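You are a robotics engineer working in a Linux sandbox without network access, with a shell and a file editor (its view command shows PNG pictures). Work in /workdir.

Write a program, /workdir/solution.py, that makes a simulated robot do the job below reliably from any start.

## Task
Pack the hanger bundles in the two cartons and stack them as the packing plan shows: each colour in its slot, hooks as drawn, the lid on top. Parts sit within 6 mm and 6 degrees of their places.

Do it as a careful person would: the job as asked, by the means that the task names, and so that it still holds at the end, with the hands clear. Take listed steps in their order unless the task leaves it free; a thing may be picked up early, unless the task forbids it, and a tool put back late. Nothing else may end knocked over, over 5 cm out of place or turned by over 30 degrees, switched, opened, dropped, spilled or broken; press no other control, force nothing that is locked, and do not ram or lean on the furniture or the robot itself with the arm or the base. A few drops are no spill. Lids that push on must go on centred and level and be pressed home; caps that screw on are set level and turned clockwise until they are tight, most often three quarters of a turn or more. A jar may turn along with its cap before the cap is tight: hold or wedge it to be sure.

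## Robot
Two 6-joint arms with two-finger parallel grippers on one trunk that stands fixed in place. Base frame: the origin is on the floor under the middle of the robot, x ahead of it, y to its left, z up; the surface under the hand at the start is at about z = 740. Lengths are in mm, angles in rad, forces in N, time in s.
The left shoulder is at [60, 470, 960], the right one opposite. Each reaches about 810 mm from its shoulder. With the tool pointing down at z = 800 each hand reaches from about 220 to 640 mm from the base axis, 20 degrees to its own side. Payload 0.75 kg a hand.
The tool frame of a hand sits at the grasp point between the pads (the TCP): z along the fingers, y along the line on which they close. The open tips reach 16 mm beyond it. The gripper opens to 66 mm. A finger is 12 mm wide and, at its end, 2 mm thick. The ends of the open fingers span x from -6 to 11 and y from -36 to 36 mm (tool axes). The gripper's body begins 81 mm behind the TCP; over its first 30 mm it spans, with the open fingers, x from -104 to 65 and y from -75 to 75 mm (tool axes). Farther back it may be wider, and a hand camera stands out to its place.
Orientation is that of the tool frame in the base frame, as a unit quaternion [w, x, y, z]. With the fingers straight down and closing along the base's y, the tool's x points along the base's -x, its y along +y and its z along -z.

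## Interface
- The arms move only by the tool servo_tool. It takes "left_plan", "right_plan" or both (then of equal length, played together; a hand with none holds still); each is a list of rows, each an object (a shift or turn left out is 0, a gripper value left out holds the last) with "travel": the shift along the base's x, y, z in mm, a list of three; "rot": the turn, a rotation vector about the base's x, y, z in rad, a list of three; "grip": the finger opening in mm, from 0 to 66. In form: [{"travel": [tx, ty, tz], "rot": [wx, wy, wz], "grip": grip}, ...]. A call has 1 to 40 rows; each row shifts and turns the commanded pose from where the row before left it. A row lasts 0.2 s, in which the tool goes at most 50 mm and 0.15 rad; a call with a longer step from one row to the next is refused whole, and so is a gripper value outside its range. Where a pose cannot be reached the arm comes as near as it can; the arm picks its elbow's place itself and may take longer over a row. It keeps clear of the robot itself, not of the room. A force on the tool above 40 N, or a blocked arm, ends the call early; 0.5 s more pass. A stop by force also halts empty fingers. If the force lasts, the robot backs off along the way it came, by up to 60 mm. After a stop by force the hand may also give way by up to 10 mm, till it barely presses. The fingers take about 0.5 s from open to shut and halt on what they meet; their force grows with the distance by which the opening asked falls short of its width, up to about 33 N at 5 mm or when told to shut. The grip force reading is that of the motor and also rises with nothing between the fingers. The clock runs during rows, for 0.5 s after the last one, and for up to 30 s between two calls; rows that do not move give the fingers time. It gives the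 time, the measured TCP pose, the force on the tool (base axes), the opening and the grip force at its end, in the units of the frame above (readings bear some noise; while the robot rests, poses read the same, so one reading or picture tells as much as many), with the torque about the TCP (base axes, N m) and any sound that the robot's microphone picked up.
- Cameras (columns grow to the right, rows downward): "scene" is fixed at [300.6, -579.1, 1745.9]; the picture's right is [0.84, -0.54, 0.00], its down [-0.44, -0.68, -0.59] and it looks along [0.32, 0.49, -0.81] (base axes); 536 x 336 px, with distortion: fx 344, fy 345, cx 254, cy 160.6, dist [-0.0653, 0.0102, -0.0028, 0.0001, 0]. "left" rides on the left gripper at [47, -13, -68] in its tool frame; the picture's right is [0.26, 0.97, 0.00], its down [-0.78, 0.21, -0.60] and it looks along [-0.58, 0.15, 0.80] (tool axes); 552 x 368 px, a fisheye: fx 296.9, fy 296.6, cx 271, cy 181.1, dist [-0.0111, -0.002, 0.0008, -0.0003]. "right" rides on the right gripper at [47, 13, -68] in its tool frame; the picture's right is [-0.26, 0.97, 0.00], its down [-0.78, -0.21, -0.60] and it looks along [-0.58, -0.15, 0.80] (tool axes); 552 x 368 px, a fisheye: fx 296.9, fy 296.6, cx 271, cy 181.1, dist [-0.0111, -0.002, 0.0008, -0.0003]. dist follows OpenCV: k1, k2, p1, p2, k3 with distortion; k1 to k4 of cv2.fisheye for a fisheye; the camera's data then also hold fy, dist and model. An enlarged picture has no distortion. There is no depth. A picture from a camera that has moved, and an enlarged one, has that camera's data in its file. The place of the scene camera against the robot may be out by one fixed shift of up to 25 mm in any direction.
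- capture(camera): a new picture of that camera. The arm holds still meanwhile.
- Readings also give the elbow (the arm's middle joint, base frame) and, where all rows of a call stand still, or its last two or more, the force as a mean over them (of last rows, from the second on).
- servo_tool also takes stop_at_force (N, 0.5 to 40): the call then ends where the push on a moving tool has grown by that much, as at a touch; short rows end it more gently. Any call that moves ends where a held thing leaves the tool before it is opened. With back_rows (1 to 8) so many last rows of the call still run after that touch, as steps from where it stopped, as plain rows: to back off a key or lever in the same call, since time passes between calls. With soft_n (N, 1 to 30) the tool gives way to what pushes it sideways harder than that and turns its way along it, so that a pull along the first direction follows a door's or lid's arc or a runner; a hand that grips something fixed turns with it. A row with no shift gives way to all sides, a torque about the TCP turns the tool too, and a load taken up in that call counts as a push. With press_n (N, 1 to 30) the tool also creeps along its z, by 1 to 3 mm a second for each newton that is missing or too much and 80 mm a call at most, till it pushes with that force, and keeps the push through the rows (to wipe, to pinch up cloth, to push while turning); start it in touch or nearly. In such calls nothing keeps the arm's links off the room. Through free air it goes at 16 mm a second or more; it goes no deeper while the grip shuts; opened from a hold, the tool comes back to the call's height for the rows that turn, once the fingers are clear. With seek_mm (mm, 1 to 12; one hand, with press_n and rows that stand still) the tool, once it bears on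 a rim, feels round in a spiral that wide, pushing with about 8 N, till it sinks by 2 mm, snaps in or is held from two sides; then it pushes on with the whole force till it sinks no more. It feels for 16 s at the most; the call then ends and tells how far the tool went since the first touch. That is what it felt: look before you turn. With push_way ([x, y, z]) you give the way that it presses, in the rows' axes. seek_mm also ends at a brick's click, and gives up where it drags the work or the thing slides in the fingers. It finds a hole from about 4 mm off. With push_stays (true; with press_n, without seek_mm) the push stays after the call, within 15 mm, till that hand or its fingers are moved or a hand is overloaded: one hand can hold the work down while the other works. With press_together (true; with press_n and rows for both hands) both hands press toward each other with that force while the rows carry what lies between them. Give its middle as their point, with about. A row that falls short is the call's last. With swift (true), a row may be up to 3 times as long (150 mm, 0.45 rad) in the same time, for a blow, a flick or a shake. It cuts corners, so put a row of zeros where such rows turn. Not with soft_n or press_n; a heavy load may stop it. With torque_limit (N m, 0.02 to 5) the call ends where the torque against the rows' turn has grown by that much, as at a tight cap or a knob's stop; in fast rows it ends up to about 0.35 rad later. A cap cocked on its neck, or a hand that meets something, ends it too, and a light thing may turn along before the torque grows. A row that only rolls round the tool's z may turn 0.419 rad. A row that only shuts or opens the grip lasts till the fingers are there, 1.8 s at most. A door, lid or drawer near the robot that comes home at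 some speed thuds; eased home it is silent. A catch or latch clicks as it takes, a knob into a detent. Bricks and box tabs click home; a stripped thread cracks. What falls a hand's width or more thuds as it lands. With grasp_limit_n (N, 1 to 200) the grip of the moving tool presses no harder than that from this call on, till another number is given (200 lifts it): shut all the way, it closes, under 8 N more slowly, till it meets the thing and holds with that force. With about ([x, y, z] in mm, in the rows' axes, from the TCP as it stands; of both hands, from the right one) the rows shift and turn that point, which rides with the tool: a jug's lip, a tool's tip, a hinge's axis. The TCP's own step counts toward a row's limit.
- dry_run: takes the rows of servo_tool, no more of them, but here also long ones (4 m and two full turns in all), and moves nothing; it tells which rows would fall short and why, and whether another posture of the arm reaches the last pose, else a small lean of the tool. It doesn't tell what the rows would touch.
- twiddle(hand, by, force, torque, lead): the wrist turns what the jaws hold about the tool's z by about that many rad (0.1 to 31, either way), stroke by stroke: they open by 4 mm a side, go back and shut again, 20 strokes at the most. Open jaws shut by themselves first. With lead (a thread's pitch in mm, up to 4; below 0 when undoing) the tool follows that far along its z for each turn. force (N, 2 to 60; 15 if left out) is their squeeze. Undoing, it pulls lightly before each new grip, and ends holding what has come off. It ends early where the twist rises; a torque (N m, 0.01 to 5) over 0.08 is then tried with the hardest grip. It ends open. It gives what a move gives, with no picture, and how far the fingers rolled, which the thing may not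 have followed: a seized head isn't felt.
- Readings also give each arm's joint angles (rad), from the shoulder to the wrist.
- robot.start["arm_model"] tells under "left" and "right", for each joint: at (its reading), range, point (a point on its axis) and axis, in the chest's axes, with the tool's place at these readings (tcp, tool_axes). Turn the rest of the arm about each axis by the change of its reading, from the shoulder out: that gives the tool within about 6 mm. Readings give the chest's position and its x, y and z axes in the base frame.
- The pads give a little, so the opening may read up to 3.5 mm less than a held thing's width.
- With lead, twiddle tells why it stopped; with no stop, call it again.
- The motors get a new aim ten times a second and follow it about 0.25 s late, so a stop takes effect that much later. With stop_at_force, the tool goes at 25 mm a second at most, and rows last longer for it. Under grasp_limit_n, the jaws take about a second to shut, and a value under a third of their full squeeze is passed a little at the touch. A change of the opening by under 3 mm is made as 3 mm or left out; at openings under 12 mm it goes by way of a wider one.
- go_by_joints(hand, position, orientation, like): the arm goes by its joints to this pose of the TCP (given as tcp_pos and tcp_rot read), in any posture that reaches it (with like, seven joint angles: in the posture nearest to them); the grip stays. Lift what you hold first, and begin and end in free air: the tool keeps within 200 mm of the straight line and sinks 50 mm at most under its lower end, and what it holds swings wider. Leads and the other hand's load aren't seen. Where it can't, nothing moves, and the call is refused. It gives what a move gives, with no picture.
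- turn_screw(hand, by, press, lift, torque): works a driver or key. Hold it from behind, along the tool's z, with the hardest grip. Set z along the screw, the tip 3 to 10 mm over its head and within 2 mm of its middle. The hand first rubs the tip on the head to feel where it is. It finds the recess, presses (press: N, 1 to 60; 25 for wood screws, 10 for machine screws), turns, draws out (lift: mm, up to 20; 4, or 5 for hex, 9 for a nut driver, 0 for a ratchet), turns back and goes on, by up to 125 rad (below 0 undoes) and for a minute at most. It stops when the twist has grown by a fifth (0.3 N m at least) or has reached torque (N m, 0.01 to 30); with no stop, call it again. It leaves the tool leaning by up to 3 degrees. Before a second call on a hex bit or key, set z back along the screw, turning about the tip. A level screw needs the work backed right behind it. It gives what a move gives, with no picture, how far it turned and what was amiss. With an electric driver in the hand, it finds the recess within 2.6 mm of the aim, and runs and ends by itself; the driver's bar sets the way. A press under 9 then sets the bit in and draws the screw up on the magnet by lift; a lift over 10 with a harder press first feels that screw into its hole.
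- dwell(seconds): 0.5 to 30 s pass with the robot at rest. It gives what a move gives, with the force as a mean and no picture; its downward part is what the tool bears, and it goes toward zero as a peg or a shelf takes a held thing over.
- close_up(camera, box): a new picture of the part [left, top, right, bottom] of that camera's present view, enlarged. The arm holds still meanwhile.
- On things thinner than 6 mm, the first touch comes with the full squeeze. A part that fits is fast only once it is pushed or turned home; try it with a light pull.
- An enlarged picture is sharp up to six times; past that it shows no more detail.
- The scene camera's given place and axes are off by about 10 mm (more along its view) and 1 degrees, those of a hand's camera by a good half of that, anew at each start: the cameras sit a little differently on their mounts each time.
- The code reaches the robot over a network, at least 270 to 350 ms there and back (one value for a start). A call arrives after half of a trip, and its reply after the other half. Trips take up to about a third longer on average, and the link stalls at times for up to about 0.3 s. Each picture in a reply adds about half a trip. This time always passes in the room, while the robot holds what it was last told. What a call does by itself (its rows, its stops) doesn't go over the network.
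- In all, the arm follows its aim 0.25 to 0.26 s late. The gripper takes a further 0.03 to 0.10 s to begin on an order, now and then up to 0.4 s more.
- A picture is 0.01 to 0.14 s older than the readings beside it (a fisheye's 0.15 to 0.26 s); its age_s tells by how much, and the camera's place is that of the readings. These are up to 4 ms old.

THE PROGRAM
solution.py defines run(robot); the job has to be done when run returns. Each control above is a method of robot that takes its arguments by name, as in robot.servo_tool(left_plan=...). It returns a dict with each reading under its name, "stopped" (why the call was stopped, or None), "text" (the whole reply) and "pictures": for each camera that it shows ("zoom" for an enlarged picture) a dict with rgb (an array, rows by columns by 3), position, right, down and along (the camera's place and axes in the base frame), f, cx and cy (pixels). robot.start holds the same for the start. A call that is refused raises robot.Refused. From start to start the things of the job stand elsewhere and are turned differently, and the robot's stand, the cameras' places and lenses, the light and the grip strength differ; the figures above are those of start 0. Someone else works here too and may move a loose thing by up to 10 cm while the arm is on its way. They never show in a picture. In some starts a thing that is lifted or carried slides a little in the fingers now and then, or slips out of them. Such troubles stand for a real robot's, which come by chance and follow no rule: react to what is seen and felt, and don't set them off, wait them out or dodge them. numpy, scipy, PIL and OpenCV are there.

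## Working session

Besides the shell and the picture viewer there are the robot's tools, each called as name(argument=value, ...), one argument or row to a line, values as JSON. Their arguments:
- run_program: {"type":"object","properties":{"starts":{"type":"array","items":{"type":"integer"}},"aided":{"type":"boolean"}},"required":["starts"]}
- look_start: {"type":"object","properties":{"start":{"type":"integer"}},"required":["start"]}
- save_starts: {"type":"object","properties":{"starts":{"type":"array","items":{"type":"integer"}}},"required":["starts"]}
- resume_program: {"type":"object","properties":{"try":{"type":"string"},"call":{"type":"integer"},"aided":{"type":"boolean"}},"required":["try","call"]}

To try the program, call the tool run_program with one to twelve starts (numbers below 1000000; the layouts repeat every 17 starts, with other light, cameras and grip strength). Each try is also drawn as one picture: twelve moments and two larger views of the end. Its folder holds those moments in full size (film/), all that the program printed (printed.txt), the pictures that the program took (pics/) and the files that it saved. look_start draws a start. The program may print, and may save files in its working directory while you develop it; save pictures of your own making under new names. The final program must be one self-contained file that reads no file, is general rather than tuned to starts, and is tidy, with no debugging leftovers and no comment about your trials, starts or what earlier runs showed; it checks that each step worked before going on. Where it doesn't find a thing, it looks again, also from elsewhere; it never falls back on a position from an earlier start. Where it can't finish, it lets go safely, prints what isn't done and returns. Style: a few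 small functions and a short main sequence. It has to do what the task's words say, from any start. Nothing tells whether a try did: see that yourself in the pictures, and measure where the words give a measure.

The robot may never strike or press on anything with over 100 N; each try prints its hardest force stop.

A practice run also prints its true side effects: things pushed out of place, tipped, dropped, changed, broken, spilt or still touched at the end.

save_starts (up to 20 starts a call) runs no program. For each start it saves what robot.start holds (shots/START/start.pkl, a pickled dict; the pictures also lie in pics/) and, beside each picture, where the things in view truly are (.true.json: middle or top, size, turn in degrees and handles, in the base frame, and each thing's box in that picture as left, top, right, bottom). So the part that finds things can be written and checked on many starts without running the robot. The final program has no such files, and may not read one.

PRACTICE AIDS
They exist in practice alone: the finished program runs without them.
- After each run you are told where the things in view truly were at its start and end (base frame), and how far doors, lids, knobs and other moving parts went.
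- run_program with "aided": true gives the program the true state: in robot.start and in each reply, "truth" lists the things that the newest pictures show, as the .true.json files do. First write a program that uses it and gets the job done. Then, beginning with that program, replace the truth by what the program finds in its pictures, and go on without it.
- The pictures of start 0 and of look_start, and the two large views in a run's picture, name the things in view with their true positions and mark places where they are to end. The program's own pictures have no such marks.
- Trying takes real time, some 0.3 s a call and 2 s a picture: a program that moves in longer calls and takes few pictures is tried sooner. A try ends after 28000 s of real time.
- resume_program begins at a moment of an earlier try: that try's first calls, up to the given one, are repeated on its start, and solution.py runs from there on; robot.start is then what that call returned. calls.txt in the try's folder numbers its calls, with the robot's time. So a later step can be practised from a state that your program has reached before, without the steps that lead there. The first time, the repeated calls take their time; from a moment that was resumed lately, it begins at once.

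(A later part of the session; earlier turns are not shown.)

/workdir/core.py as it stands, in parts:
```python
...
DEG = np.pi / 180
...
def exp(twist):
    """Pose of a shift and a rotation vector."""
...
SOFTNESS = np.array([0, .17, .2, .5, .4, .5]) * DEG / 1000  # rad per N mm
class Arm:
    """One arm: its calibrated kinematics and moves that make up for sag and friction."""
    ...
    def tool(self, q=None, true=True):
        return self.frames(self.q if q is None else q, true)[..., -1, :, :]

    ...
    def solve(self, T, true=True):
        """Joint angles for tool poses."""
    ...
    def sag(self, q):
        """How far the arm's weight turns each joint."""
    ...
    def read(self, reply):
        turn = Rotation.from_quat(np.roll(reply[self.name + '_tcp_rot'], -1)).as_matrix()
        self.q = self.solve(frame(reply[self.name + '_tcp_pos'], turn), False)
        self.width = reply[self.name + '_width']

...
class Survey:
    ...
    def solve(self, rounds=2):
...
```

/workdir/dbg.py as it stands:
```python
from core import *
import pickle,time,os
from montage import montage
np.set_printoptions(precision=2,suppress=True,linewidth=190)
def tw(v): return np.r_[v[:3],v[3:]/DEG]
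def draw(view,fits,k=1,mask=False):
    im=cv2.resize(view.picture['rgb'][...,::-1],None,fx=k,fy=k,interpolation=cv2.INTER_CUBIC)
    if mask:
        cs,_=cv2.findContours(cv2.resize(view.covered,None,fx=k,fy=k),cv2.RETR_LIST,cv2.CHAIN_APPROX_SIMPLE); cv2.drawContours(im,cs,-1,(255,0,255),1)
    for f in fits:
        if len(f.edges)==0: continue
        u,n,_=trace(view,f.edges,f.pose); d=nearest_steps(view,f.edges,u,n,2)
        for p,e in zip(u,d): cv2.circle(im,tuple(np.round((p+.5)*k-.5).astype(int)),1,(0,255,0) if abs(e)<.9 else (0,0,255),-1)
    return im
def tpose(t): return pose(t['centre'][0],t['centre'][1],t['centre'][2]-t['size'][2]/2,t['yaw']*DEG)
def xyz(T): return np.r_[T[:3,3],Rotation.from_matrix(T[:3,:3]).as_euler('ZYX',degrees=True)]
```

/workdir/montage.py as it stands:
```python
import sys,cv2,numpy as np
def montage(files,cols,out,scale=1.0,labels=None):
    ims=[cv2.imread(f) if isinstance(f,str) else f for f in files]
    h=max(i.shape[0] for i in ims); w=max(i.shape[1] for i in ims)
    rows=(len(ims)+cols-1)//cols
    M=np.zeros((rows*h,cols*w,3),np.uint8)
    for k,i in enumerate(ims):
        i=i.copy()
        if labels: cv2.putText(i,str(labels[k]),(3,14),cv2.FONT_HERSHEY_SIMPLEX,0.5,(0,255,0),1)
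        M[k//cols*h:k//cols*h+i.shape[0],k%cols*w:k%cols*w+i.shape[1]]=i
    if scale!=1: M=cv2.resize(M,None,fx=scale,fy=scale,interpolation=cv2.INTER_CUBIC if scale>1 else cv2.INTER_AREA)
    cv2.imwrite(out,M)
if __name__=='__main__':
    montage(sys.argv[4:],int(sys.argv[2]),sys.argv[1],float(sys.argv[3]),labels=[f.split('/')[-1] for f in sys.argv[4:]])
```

View /workdir/v/a.png

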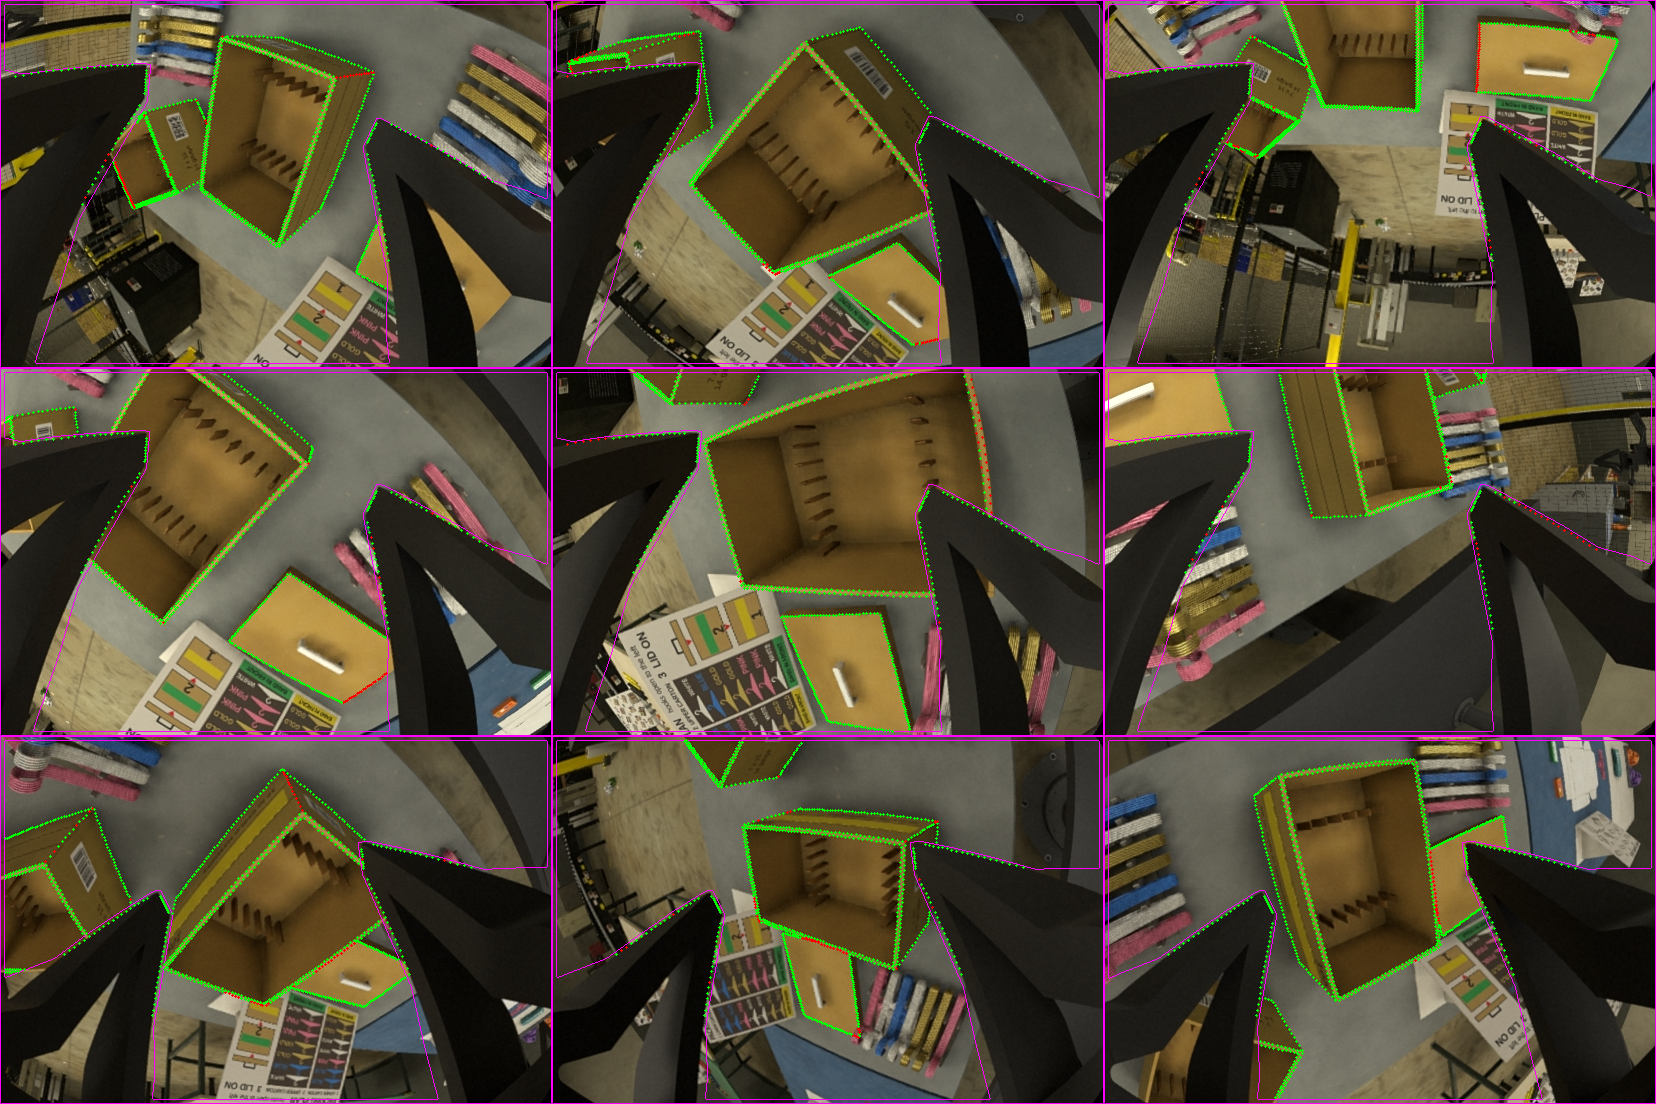

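View /workdir/v/b.png

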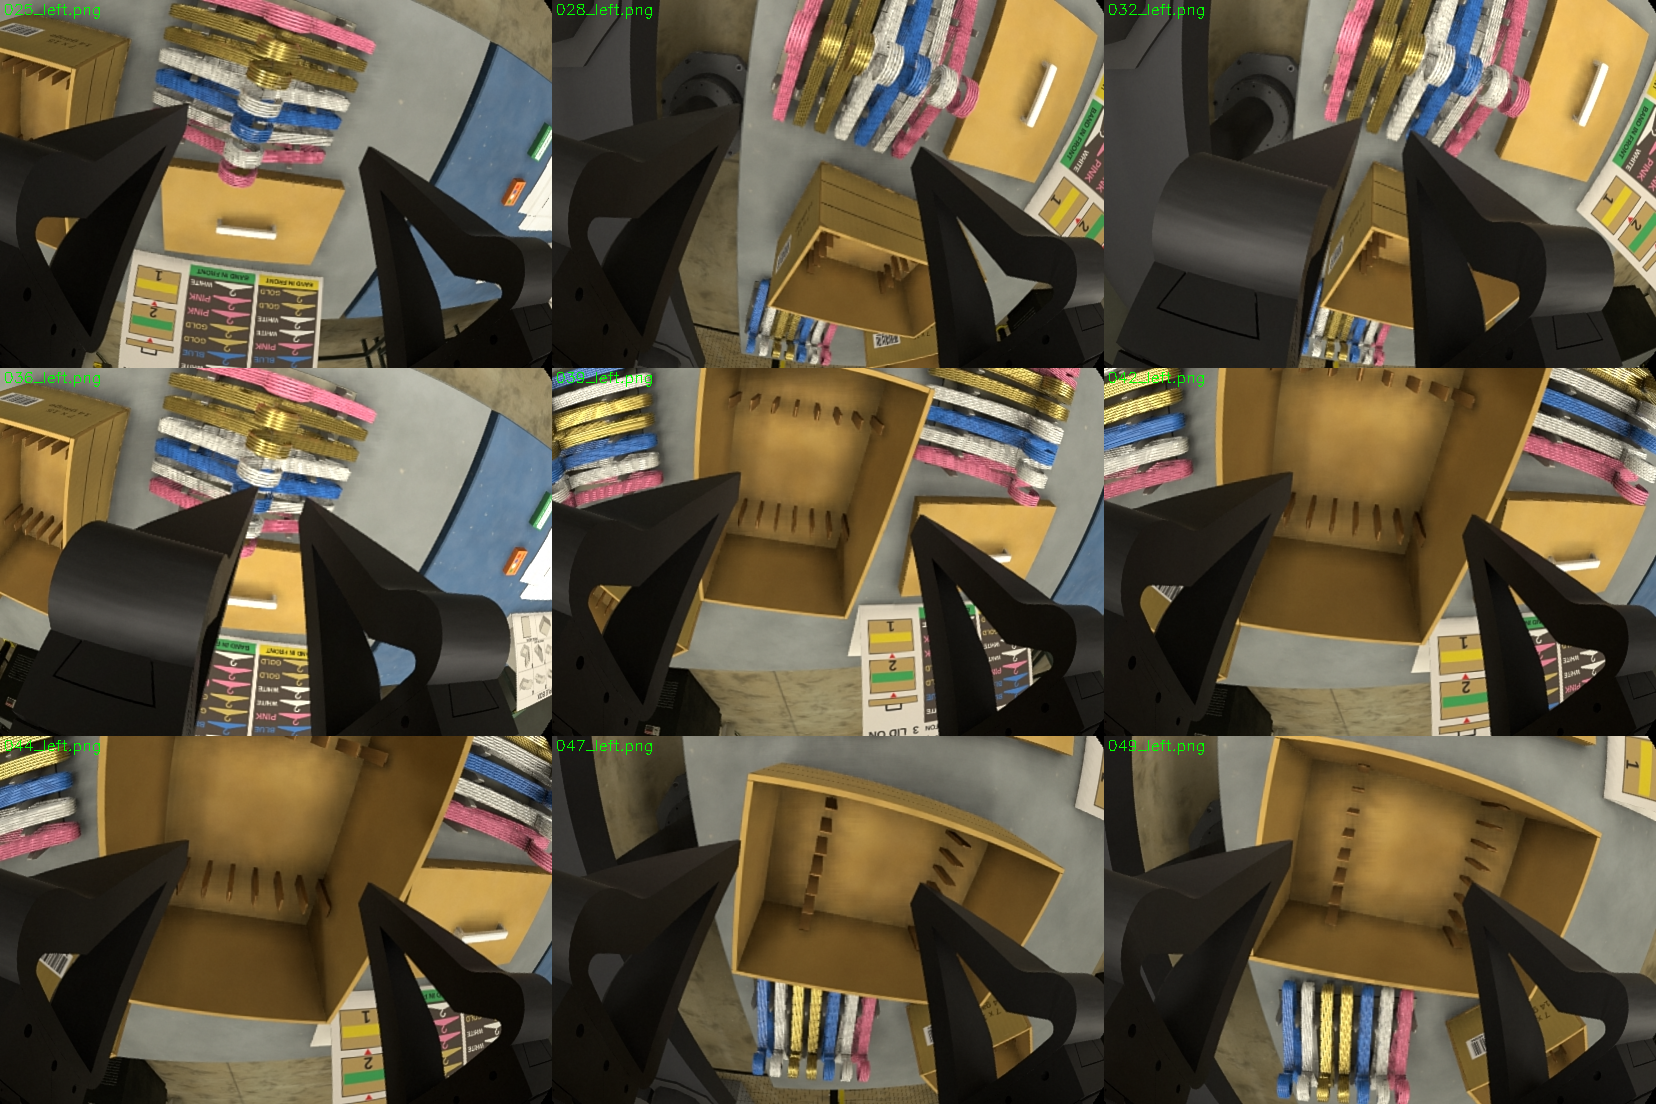

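```bash
cd /workdir; cat >> rec.py <<'E'
def load(d,pictures=True):
    f=open(d+'/rec.pkl','rb'); out=[]
    while True:
        try: out.append(pickle.load(f))
        except Exception: break
    files=[p for p in sorted(glob.glob(d+'/pics/*.png'),key=lambda p:int(p.split('/')[-1].split('_')[0])) if '/000_' not in p]
    for n,name,kw,r in out:
        for k,v in (r or {}).get('pictures',{}).items():
            v['file']=f'{d}/pics/000_{k}.png' if name=='start' else files.pop(0)
            assert v['file'].endswith(k+'.png'),(v['file'],k)
    return out
def pic(v): return dict(v,rgb=cv2.imread(v['file'])[...,::-1].copy())
E
P=runs/010_start14/pics; python3 montage.py v/a.png 3 1 $P/0{52,54,57,61,64,83,85,88,95}_right.png; python3 montage.py v/b.png 3 1 $P/*zoom.png $P/068_left.png $P/098_left.png $P/111_right.png
```

```text
(no output)
```

View /workdir/v/a.png

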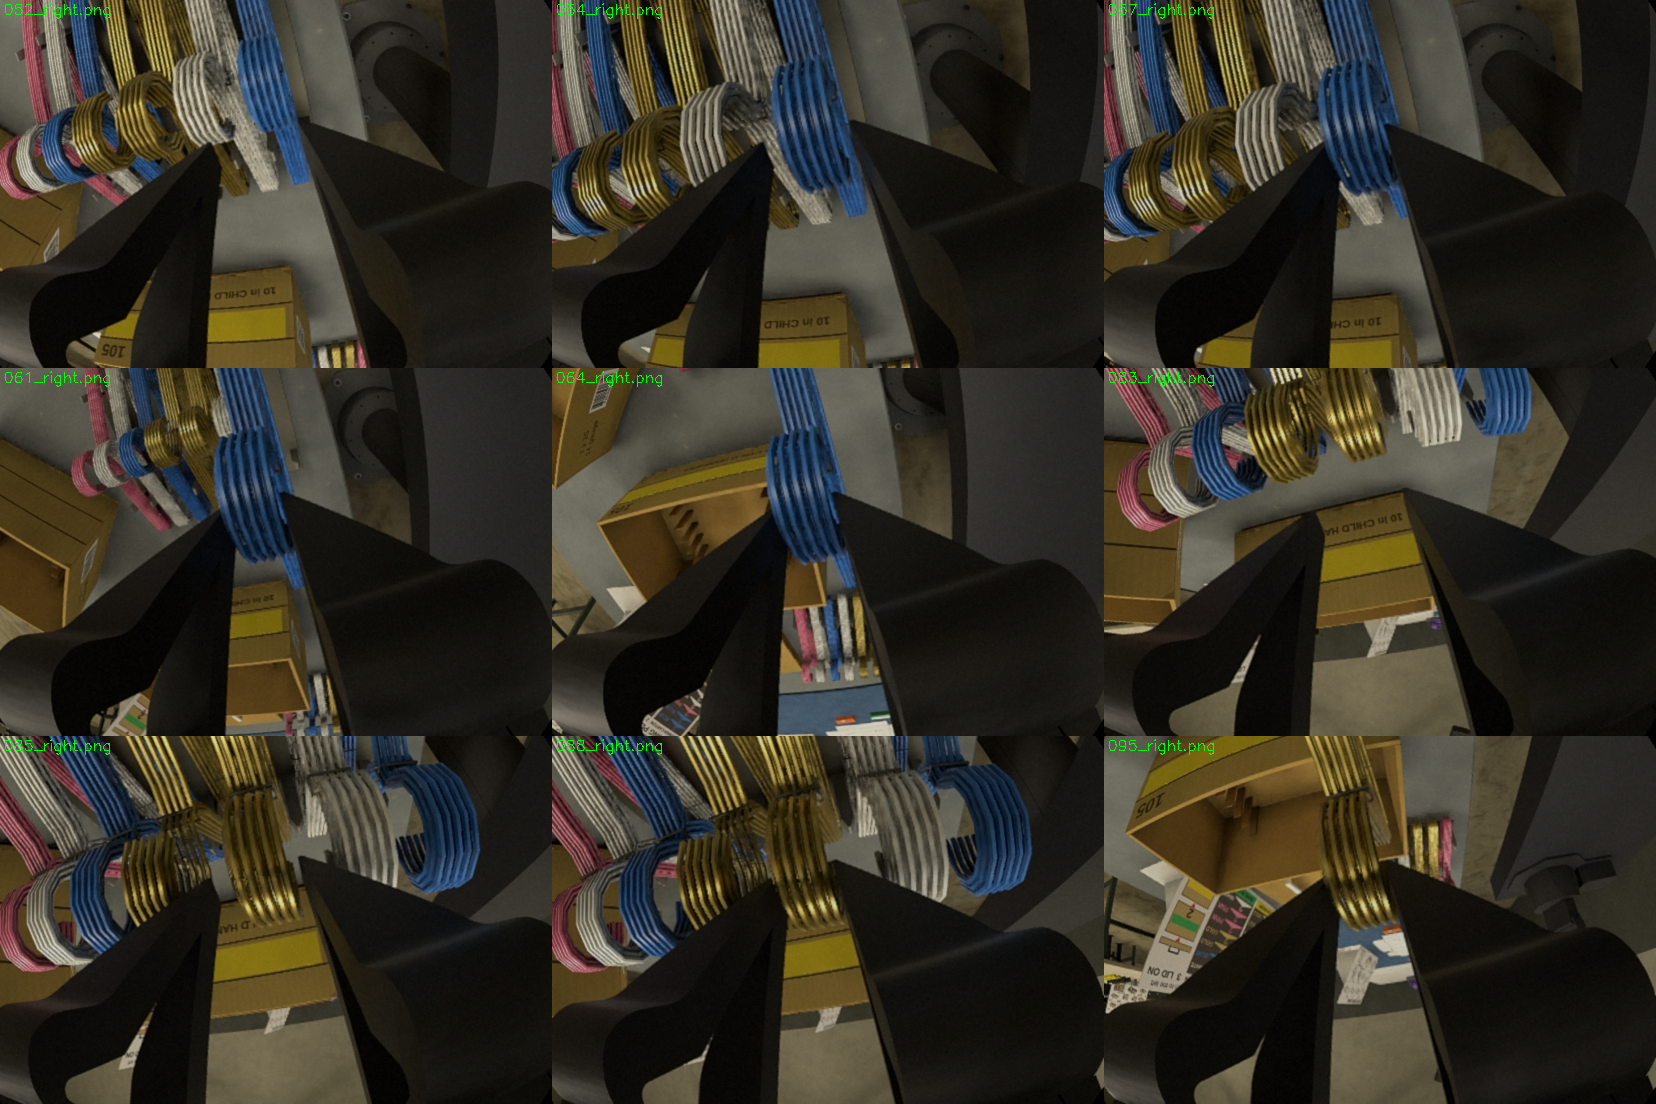

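View /workdir/v/b.png

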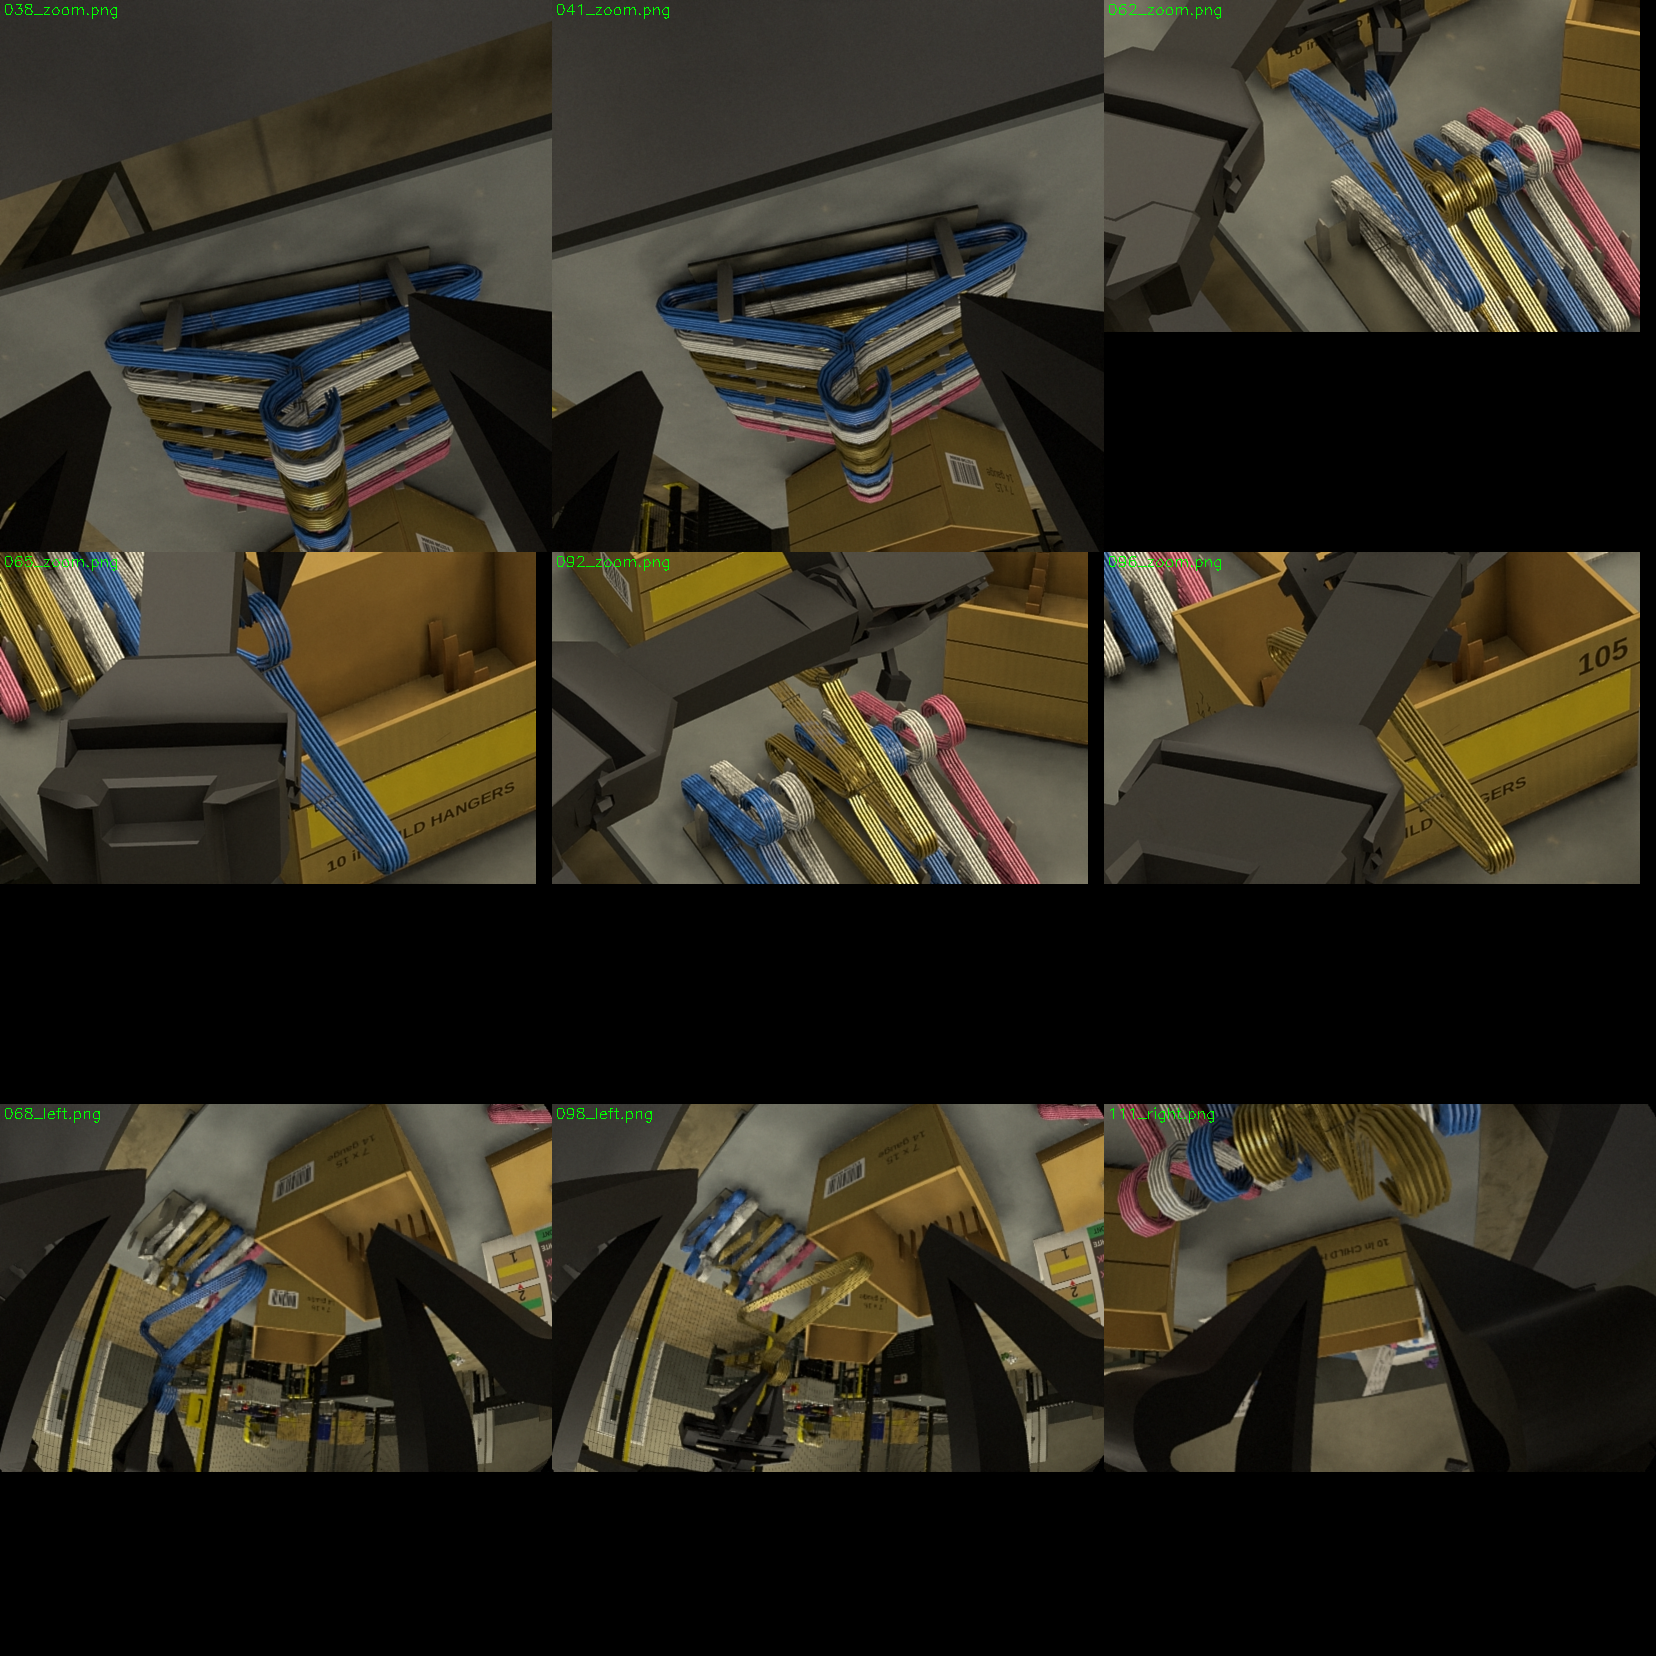

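```bash
cd /workdir
cat > t9.py <<'E'
from dbg import *
import rec,sys
from scipy.optimize import least_squares
def data(d,h):
    L=rec.load(d)
    class R: start=L[0][3]
    a=Arm(R,h); T=a.tool(a.aim,False); P=[T]; idx=[];Q=[];ns=[];q0=a.q
    for n,name,kw,r in L:
        if name=='servo_tool' and h+'_plan' in kw:
            if r['stopped']: break
            mv=False
            for row in kw[h+'_plan']:
                T=T.copy(); T[:3,3]+=row.get('travel',0); T[:3,:3]=exp(np.r_[0,0,0,row.get('rot',[0,0,0])])[:3,:3]@T[:3,:3]; P.append(T); mv|='travel' in row
            a.read(r)
            if mv: idx.append(len(P)-1);Q.append(a.q);ns.append(n)
    return a,np.array(P),np.array(idx),np.array(Q),ns,q0
def sim(a,P,x,q0):
    T=P@exp(np.r_[0,0,0,x[3:6]*DEG]); T[:,:3,3]+=x[:3]; qc=a.solve(T,False); tau=a.sag(qc)/np.maximum(SOFTNESS,1e-12)/1000
    c=qc+tau*x[6:12]*DEG; h=(x[12:18]+x[18:24]*abs(tau))*DEG; q=q0.copy(); out=[]
    for ci,hi in zip(c,h): q=np.clip(q,ci-abs(hi),ci+abs(hi)); out.append(q)
    return np.array(out)
if __name__=='__main__':
  for d,h in [a.split(':') for a in sys.argv[1:]]:
    a,P,idx,Q,ns,q0=data('runs/'+d,h)
    x0=np.r_[np.zeros(6),0,.17,.2,.5,.4,.5,.15,.1,.3,.15,.25,.15,0,.1,0,0,0,0]; sg=np.r_[5,5,5,1,1,1,.01,.1,.1,.3,.3,.3,.2,.3,.3,.2,.2,.2,.01,.1,.1,.2,.2,.2]
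    f=lambda x:np.degrees(Q-sim(a,P,x,q0)[idx])
    s=least_squares(lambda x:np.r_[f(x).ravel()/.15,(x-x0)/sg],x0,loss='soft_l1',diff_step=None,x_scale=sg); x=s.x; e=f(x)
    print(d,h,len(Q),'off',x[:6],'\n  soft',x[6:12],'h0',x[12:18],'h1',x[18:24],'\n  mad',1.48*np.median(abs(e),0),'std',e.std(0))
    if len(sys.argv)==2:
        qs=sim(a,P,x,q0)
        for n,v,i,j in zip(ns,e,idx,np.r_[0,idx]): print(n,i-j,v,np.degrees(qs[i]-qs[j]))
E
python3 t9.py 010_start14:right 010_start14:left 010_start2:right 010_start1:right 010_start3:left; python3 t9.py 010_start14:right | tail -42
```

```text
010_start14 right 38 off [-1.17 -0.78 -5.3   0.69  0.64  0.07] 
  soft [-0.    0.2   0.13  0.58  0.24  0.46] h0 [0.14 0.19 0.24 0.13 0.24 0.22] h1 [0.   0.16 0.07 0.15 0.01 0.01] 
  mad [0.11 0.14 0.28 0.15 0.16 0.24] std [0.18 0.34 0.3  0.2  0.21 0.24]
010_start14 left 12 off [-0.97  0.85 -3.98 -0.19  0.63 -0.11] 
  soft [0.   0.14 0.16 0.53 0.47 0.5 ] h0 [ 0.13  0.32  0.37 -0.02  0.16  0.14] h1 [ 0.    0.12  0.04 -0.01 -0.    0.  ] 
  mad [0.19 0.23 0.27 0.09 0.27 0.18] std [0.21 0.23 0.35 0.15 0.24 0.16]
010_start2 right 26 off [-0.94 -1.64 -6.17  0.75  0.59  0.03] 
  soft [-0.    0.19  0.08  0.33  0.65  0.52] h0 [0.14 0.37 0.4  0.16 0.27 0.18] h1 [ 0.    0.1   0.04 -0.    0.   -0.  ] 
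  mad [0.06 0.17 0.2  0.17 0.13 0.19] std [0.07 0.18 0.19 0.13 0.15 0.16]
010_start1 right 27 off [-0.89 -1.23 -3.83  0.62  0.5   0.04] 
  soft [0.   0.21 0.08 0.63 0.35 0.51] h0 [0.15 0.39 0.26 0.14 0.15 0.24] h1 [ 0.    0.11  0.02 -0.04 -0.01  0.02] 
  mad [0.09 0.17 0.28 0.13 0.21 0.16] std [0.11 0.2  0.3  0.12 0.29 0.15]
010_start3 left 20 off [-1.34  1.15 -5.22 -0.75  0.43 -0.  ] 
  soft [0.   0.19 0.07 0.53 0.43 0.48] h0 [0.18 0.32 0.26 0.03 0.18 0.21] h1 [0.   0.12 0.01 0.07 0.02 0.  ] 
  mad [0.04 0.07 0.27 0.06 0.27 0.21] std [0.07 0.11 0.26 0.09 0.21 0.19]
010_start14 right 38 off [-1.17 -0.78 -5.3   0.69  0.64  0.07] 
  soft [-0.    0.2   0.13  0.58  0.24  0.46] h0 [0.14 0.19 0.24 0.13 0.24 0.22] h1 [0.   0.16 0.07 0.15 0.01 0.01] 
  mad [0.11 0.14 0.28 0.15 0.16 0.24] std [0.18 0.34 0.3  0.2  0.21 0.24]
2 14 [-0.19  0.06 -0.13 -0.02 -0.01 -0.1 ] [-65.97 -49.45  38.81  -0.87  10.16 -65.7 ]
16 6 [ 0.07  0.03 -0.14 -0.11 -0.15  0.13] [12.59 12.93 -7.93  0.72 -5.11 12.38]
18 11 [-0.16  0.04 -0.26  0.    0.05 -0.04] [ 19.97   5.36   2.14  15.49  -7.2  -38.55]
20 12 [ 0.07 -0.11  0.01 -0.04 -0.11 -0.02] [ 28.47  20.83 -24.56 -14.1   18.31  91.09]
22 14 [ 0.41  0.09 -0.3  -0.32  0.1   0.39] [ -31.3   -19.44   24.26  -17.34  -33.94 -107.12]
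24 8 [ 0.03 -0.3  -0.04 -0.19 -0.1  -0.03] [23.09  4.52 -2.   13.79 -7.28 49.1 ]
26 14 [ 0.04 -0.06  0.01 -0.26 -0.04 -0.12] [-25.64  -7.29   1.64  10.2   20.81  54.04]
28 10 [-0.32 -0.03 -0.17  0.09  0.01 -0.12] [ 46.06 -18.07  34.72 -19.63 -16.59  10.25]
31 7 [ 0.35 -0.11  0.17 -0.39  0.08  0.43] [ 25.86  -3.79   7.95 -18.02   1.29  33.34]
34 19 [ 0.06 -0.02  0.16  0.09 -0.26  0.01] [ -76.28   30.85  -35.     26.67    3.28 -159.24]
36 23 [-0.17 -0.07 -0.02  0.14 -0.09 -0.21] [ 30.87  18.93 -26.85   0.68   7.72 174.53]
38 23 [-0.1  -0.29  0.04 -0.09 -0.15  0.06] [  -5.46  -24.96   33.07   -0.36   -7.88 -163.18]
39 3 [-0.13 -0.16 -0.22  0.08  0.26 -0.23] [ 0.08  3.38  5.59  0.28 -9.16 -0.2 ]
40 1 [-0.1   0.02 -0.25  0.15  0.16 -0.32] [ 0.01  0.34  0.14 -0.17 -0.07  0.04]
42 5 [ 0.06 -0.06  0.01 -0.01 -0.13  0.24] [ 0.    4.47  3.51 -0.07 -7.86  0.2 ]
46 6 [-0.26  0.37 -0.09  0.16 -0.16 -0.28] [-0.16 -6.55 -6.38  0.11 14.1  -0.21]
47 6 [-0.   -0.08  0.19  0.25 -0.18  0.15] [  0.2   -4.77 -11.65  -0.15  15.41   0.02]
50 9 [ 0.01  0.91 -1.09 -0.05  0.59  0.07] [ 19.17  33.34 -58.64  -0.11  24.43  15.13]
56 8 [-0.06  0.43 -0.19  0.05 -0.22 -0.26] [-19.42 -33.15  58.23   0.25 -24.67 -15.18]
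57 6 [-0.01 -0.07  0.16  0.05 -0.01  0.15] [  0.17   3.89  12.78   0.   -17.15   0.11]
58 1 [ 0.01  0.03  0.19  0.09 -0.02 -0.02] [ 0.    0.72  0.   -0.08 -0.03 -0.01]
59 1 [ 0.04  0.07 -0.05 -0.01 -0.   -0.09] [-0.08  0.14 -0.1   0.    0.   -0.02]
60 5 [ 0.07 -0.09  0.39  0.01 -0.14  0.17] [ 0.    3.69  3.36  0.12 -7.49  0.  ]
62 6 [-0.06  0.06 -0.25 -0.22 -0.23 -0.29] [ 0.   -4.47 -5.72 -0.06 11.49 -0.09]
64 7 [ 0.32 -0.11  0.17 -0.14 -0.37  0.17] [-26.09   0.24   4.05  39.79  -7.64 -45.37]
65 4 [ 0.04  0.01  0.2   0.1  -0.25 -0.24] [-0.13  5.87  4.65  4.5  -7.33 -8.21]
67 5 [ 0.09  0.16 -0.25 -0.27  0.09  0.32] [ 0.18  5.48  2.58  4.7  -5.57 -7.31]
71 6 [-0.05 -0.08  0.17  0.08  0.02  0.01] [-0.04 -8.43 -4.42 -7.38  9.65 12.15]
72 6 [ 0.25  0.33 -0.18  0.01  0.18 -0.04] [  0.13  -6.42 -10.07  -5.11  12.18  11.15]
75 8 [ 0.1   0.12  0.34 -0.15 -0.02  0.13] [ 27.56  20.24 -31.59  -6.37  -4.6   27.38]
81 7 [ 0.   -0.06 -0.09 -0.45  0.38  0.27] [-27.67 -20.07  30.95   6.36   4.63 -27.2 ]
82 6 [-0.1  -0.34  0.3  -0.17 -0.07  0.04] [  0.12   6.39  11.02   6.26 -13.94 -13.02]
83 2 [ 0.04  0.15  0.21 -0.38  0.01  0.05] [ 0.08  0.58  0.   -0.12  0.21  0.11]
84 1 [ 0.01  0.15  0.24 -0.04 -0.04 -0.19] [-0.09  0.    0.    0.    0.    0.14]
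85 1 [ 0.03  0.15  0.19  0.12 -0.07 -0.25] [ 0.    0.    0.   -0.2   0.03  0.21]
86 1 [0.08 0.1  0.02 0.02 0.05 0.17] [ 0.    0.   -0.1  -0.19  0.03  0.11]
87 5 [-0.6  -1.6  -0.77  0.49  0.45  0.78] [-0.02  3.94  2.74  3.91 -5.55 -6.76]
89 5 [-0.09 -0.22  0.51  0.39 -0.51 -0.44] [ 0.49 -4.79 -3.4  -5.87  8.18  9.08]
```

```bash
cd /workdir; python3 - <<'E'
from dbg import *
import rec
L=rec.load('runs/010_start14')
for n,name,kw,r in L:
    if name!='note' and n>=67 and name=='servo_tool':
        t=[t for t in r['truth'] if 'gold' in t['name'] and t['centre'][1]<0 and t['yaw']<0]
        print(n,r['right_tcp_pos'],r['right_width'],r['right_force'],[(k['centre'],k['yaw'],k['tilt'],k['foot_top_z']) for k in t])
E
sed -n 1,3p runs/010_start14/calls.txt | cut -c1-200; python3 - <<'E'
import cv2
a=cv2.imread('/workdir/runs/010_start14/pics/062_zoom.png')[180:332,180:330]; b=cv2.imread('/workdir/runs/010_start14/pics/065_zoom.png')[40:192,390:536]; c=cv2.imread('/workdir/runs/010_start14/pics/041_zoom.png')[200:352,90:290]
import numpy as np
cv2.imwrite('/workdir/v/a.png',cv2.resize(np.hstack([a,b,c]),None,fx=3,fy=3,interpolation=cv2.INTER_CUBIC)*1.5)
E
```

```text
67 [367.5, -305.1, 870.2] 27.4 [2.4, -0.6, 4.0] [([370.0, -300.0, 808.0], -94.0, 0, [744.0, 871.0])]
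69 [366.6, -304.2, 869.4] 16.5 [1.8, -1.9, 7.2] [([371.0, -300.0, 808.0], -94.0, 1, [744.0, 872.0])]
71 [363.4, -308.4, 932.9] 16.5 [-0.8, 1.1, -9.7] [([368.0, -302.0, 872.0], -95.0, 0, [809.0, 936.0])]
72 [368.3, -307.5, 1014.2] 16.5 [0.0, 0.5, -9.5] [([372.0, -300.0, 955.0], -94.0, 0, [891.0, 1019.0])]
75 [398.9, -103.0, 1043.4] 16.5 [-8.0, -7.3, -5.1] [([401.0, -95.0, 984.0], -91.0, 1, [920.0, 1049.0])]
78 [399.5, -102.0, 1044.1] 16.5 [-6.6, -4.9, -4.4] [([402.0, -94.0, 985.0], -91.0, 1, [921.0, 1049.0])]
80 [399.9, -101.6, 1044.3] 16.5 [-4.0, -4.7, -2.0] [([402.0, -93.0, 985.0], -91.0, 1, [921.0, 1049.0])]
81 [370.6, -310.4, 1017.5] 16.5 [10.3, 1.0, -1.8] [([375.0, -303.0, 958.0], -94.0, 1, [893.0, 1023.0])]
82 [367.4, -307.3, 932.1] 16.5 [1.8, 0.0, 2.5] [([374.0, -301.0, 872.0], -95.0, 1, [807.0, 936.0])]
83 [365.6, -306.8, 926.0] 16.5 [-8.1, -1.9, -3.8] [([371.0, -301.0, 865.0], -94.0, 0, [801.0, 929.0])]
84 [366.1, -306.7, 926.3] 16.5 [-1.1, 1.3, -5.4] [([371.0, -301.0, 866.0], -94.0, 0, [802.0, 930.0])]
85 [366.3, -306.6, 926.5] 16.5 [0.9, -0.5, -7.3] [([371.0, -301.0, 866.0], -94.0, 0, [802.0, 930.0])]
86 [367.1, -306.7, 927.7] 16.5 [-0.5, 0.3, -8.7] [([372.0, -301.0, 867.0], -95.0, 0, [803.0, 931.0])]
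87 [376.6, -306.7, 910.0] 14.6 [0.8, -4.9, 20.8] [([380.0, -303.0, 856.0], -94.0, 2, [792.0, 920.0])]
88 [371.1, -306.5, 897.0] 26.9 [1.6, -0.5, 5.1] [([373.0, -303.0, 855.0], -94.0, 5, [791.0, 919.0])]
89 [359.7, -307.6, 933.5] 26.6 [-0.9, -0.4, -6.2] [([358.0, -302.0, 851.0], -94.0, 18, [787.0, 914.0])]
1 2.5 s servo_tool
2 6.3 s servo_tool
3 8.3 s servo_tool[ WARN:0@0.040] global loadsave.cpp:1063 imwrite_ Unsupported depth image for selected encoder is fallbacked to CV_8U.
```

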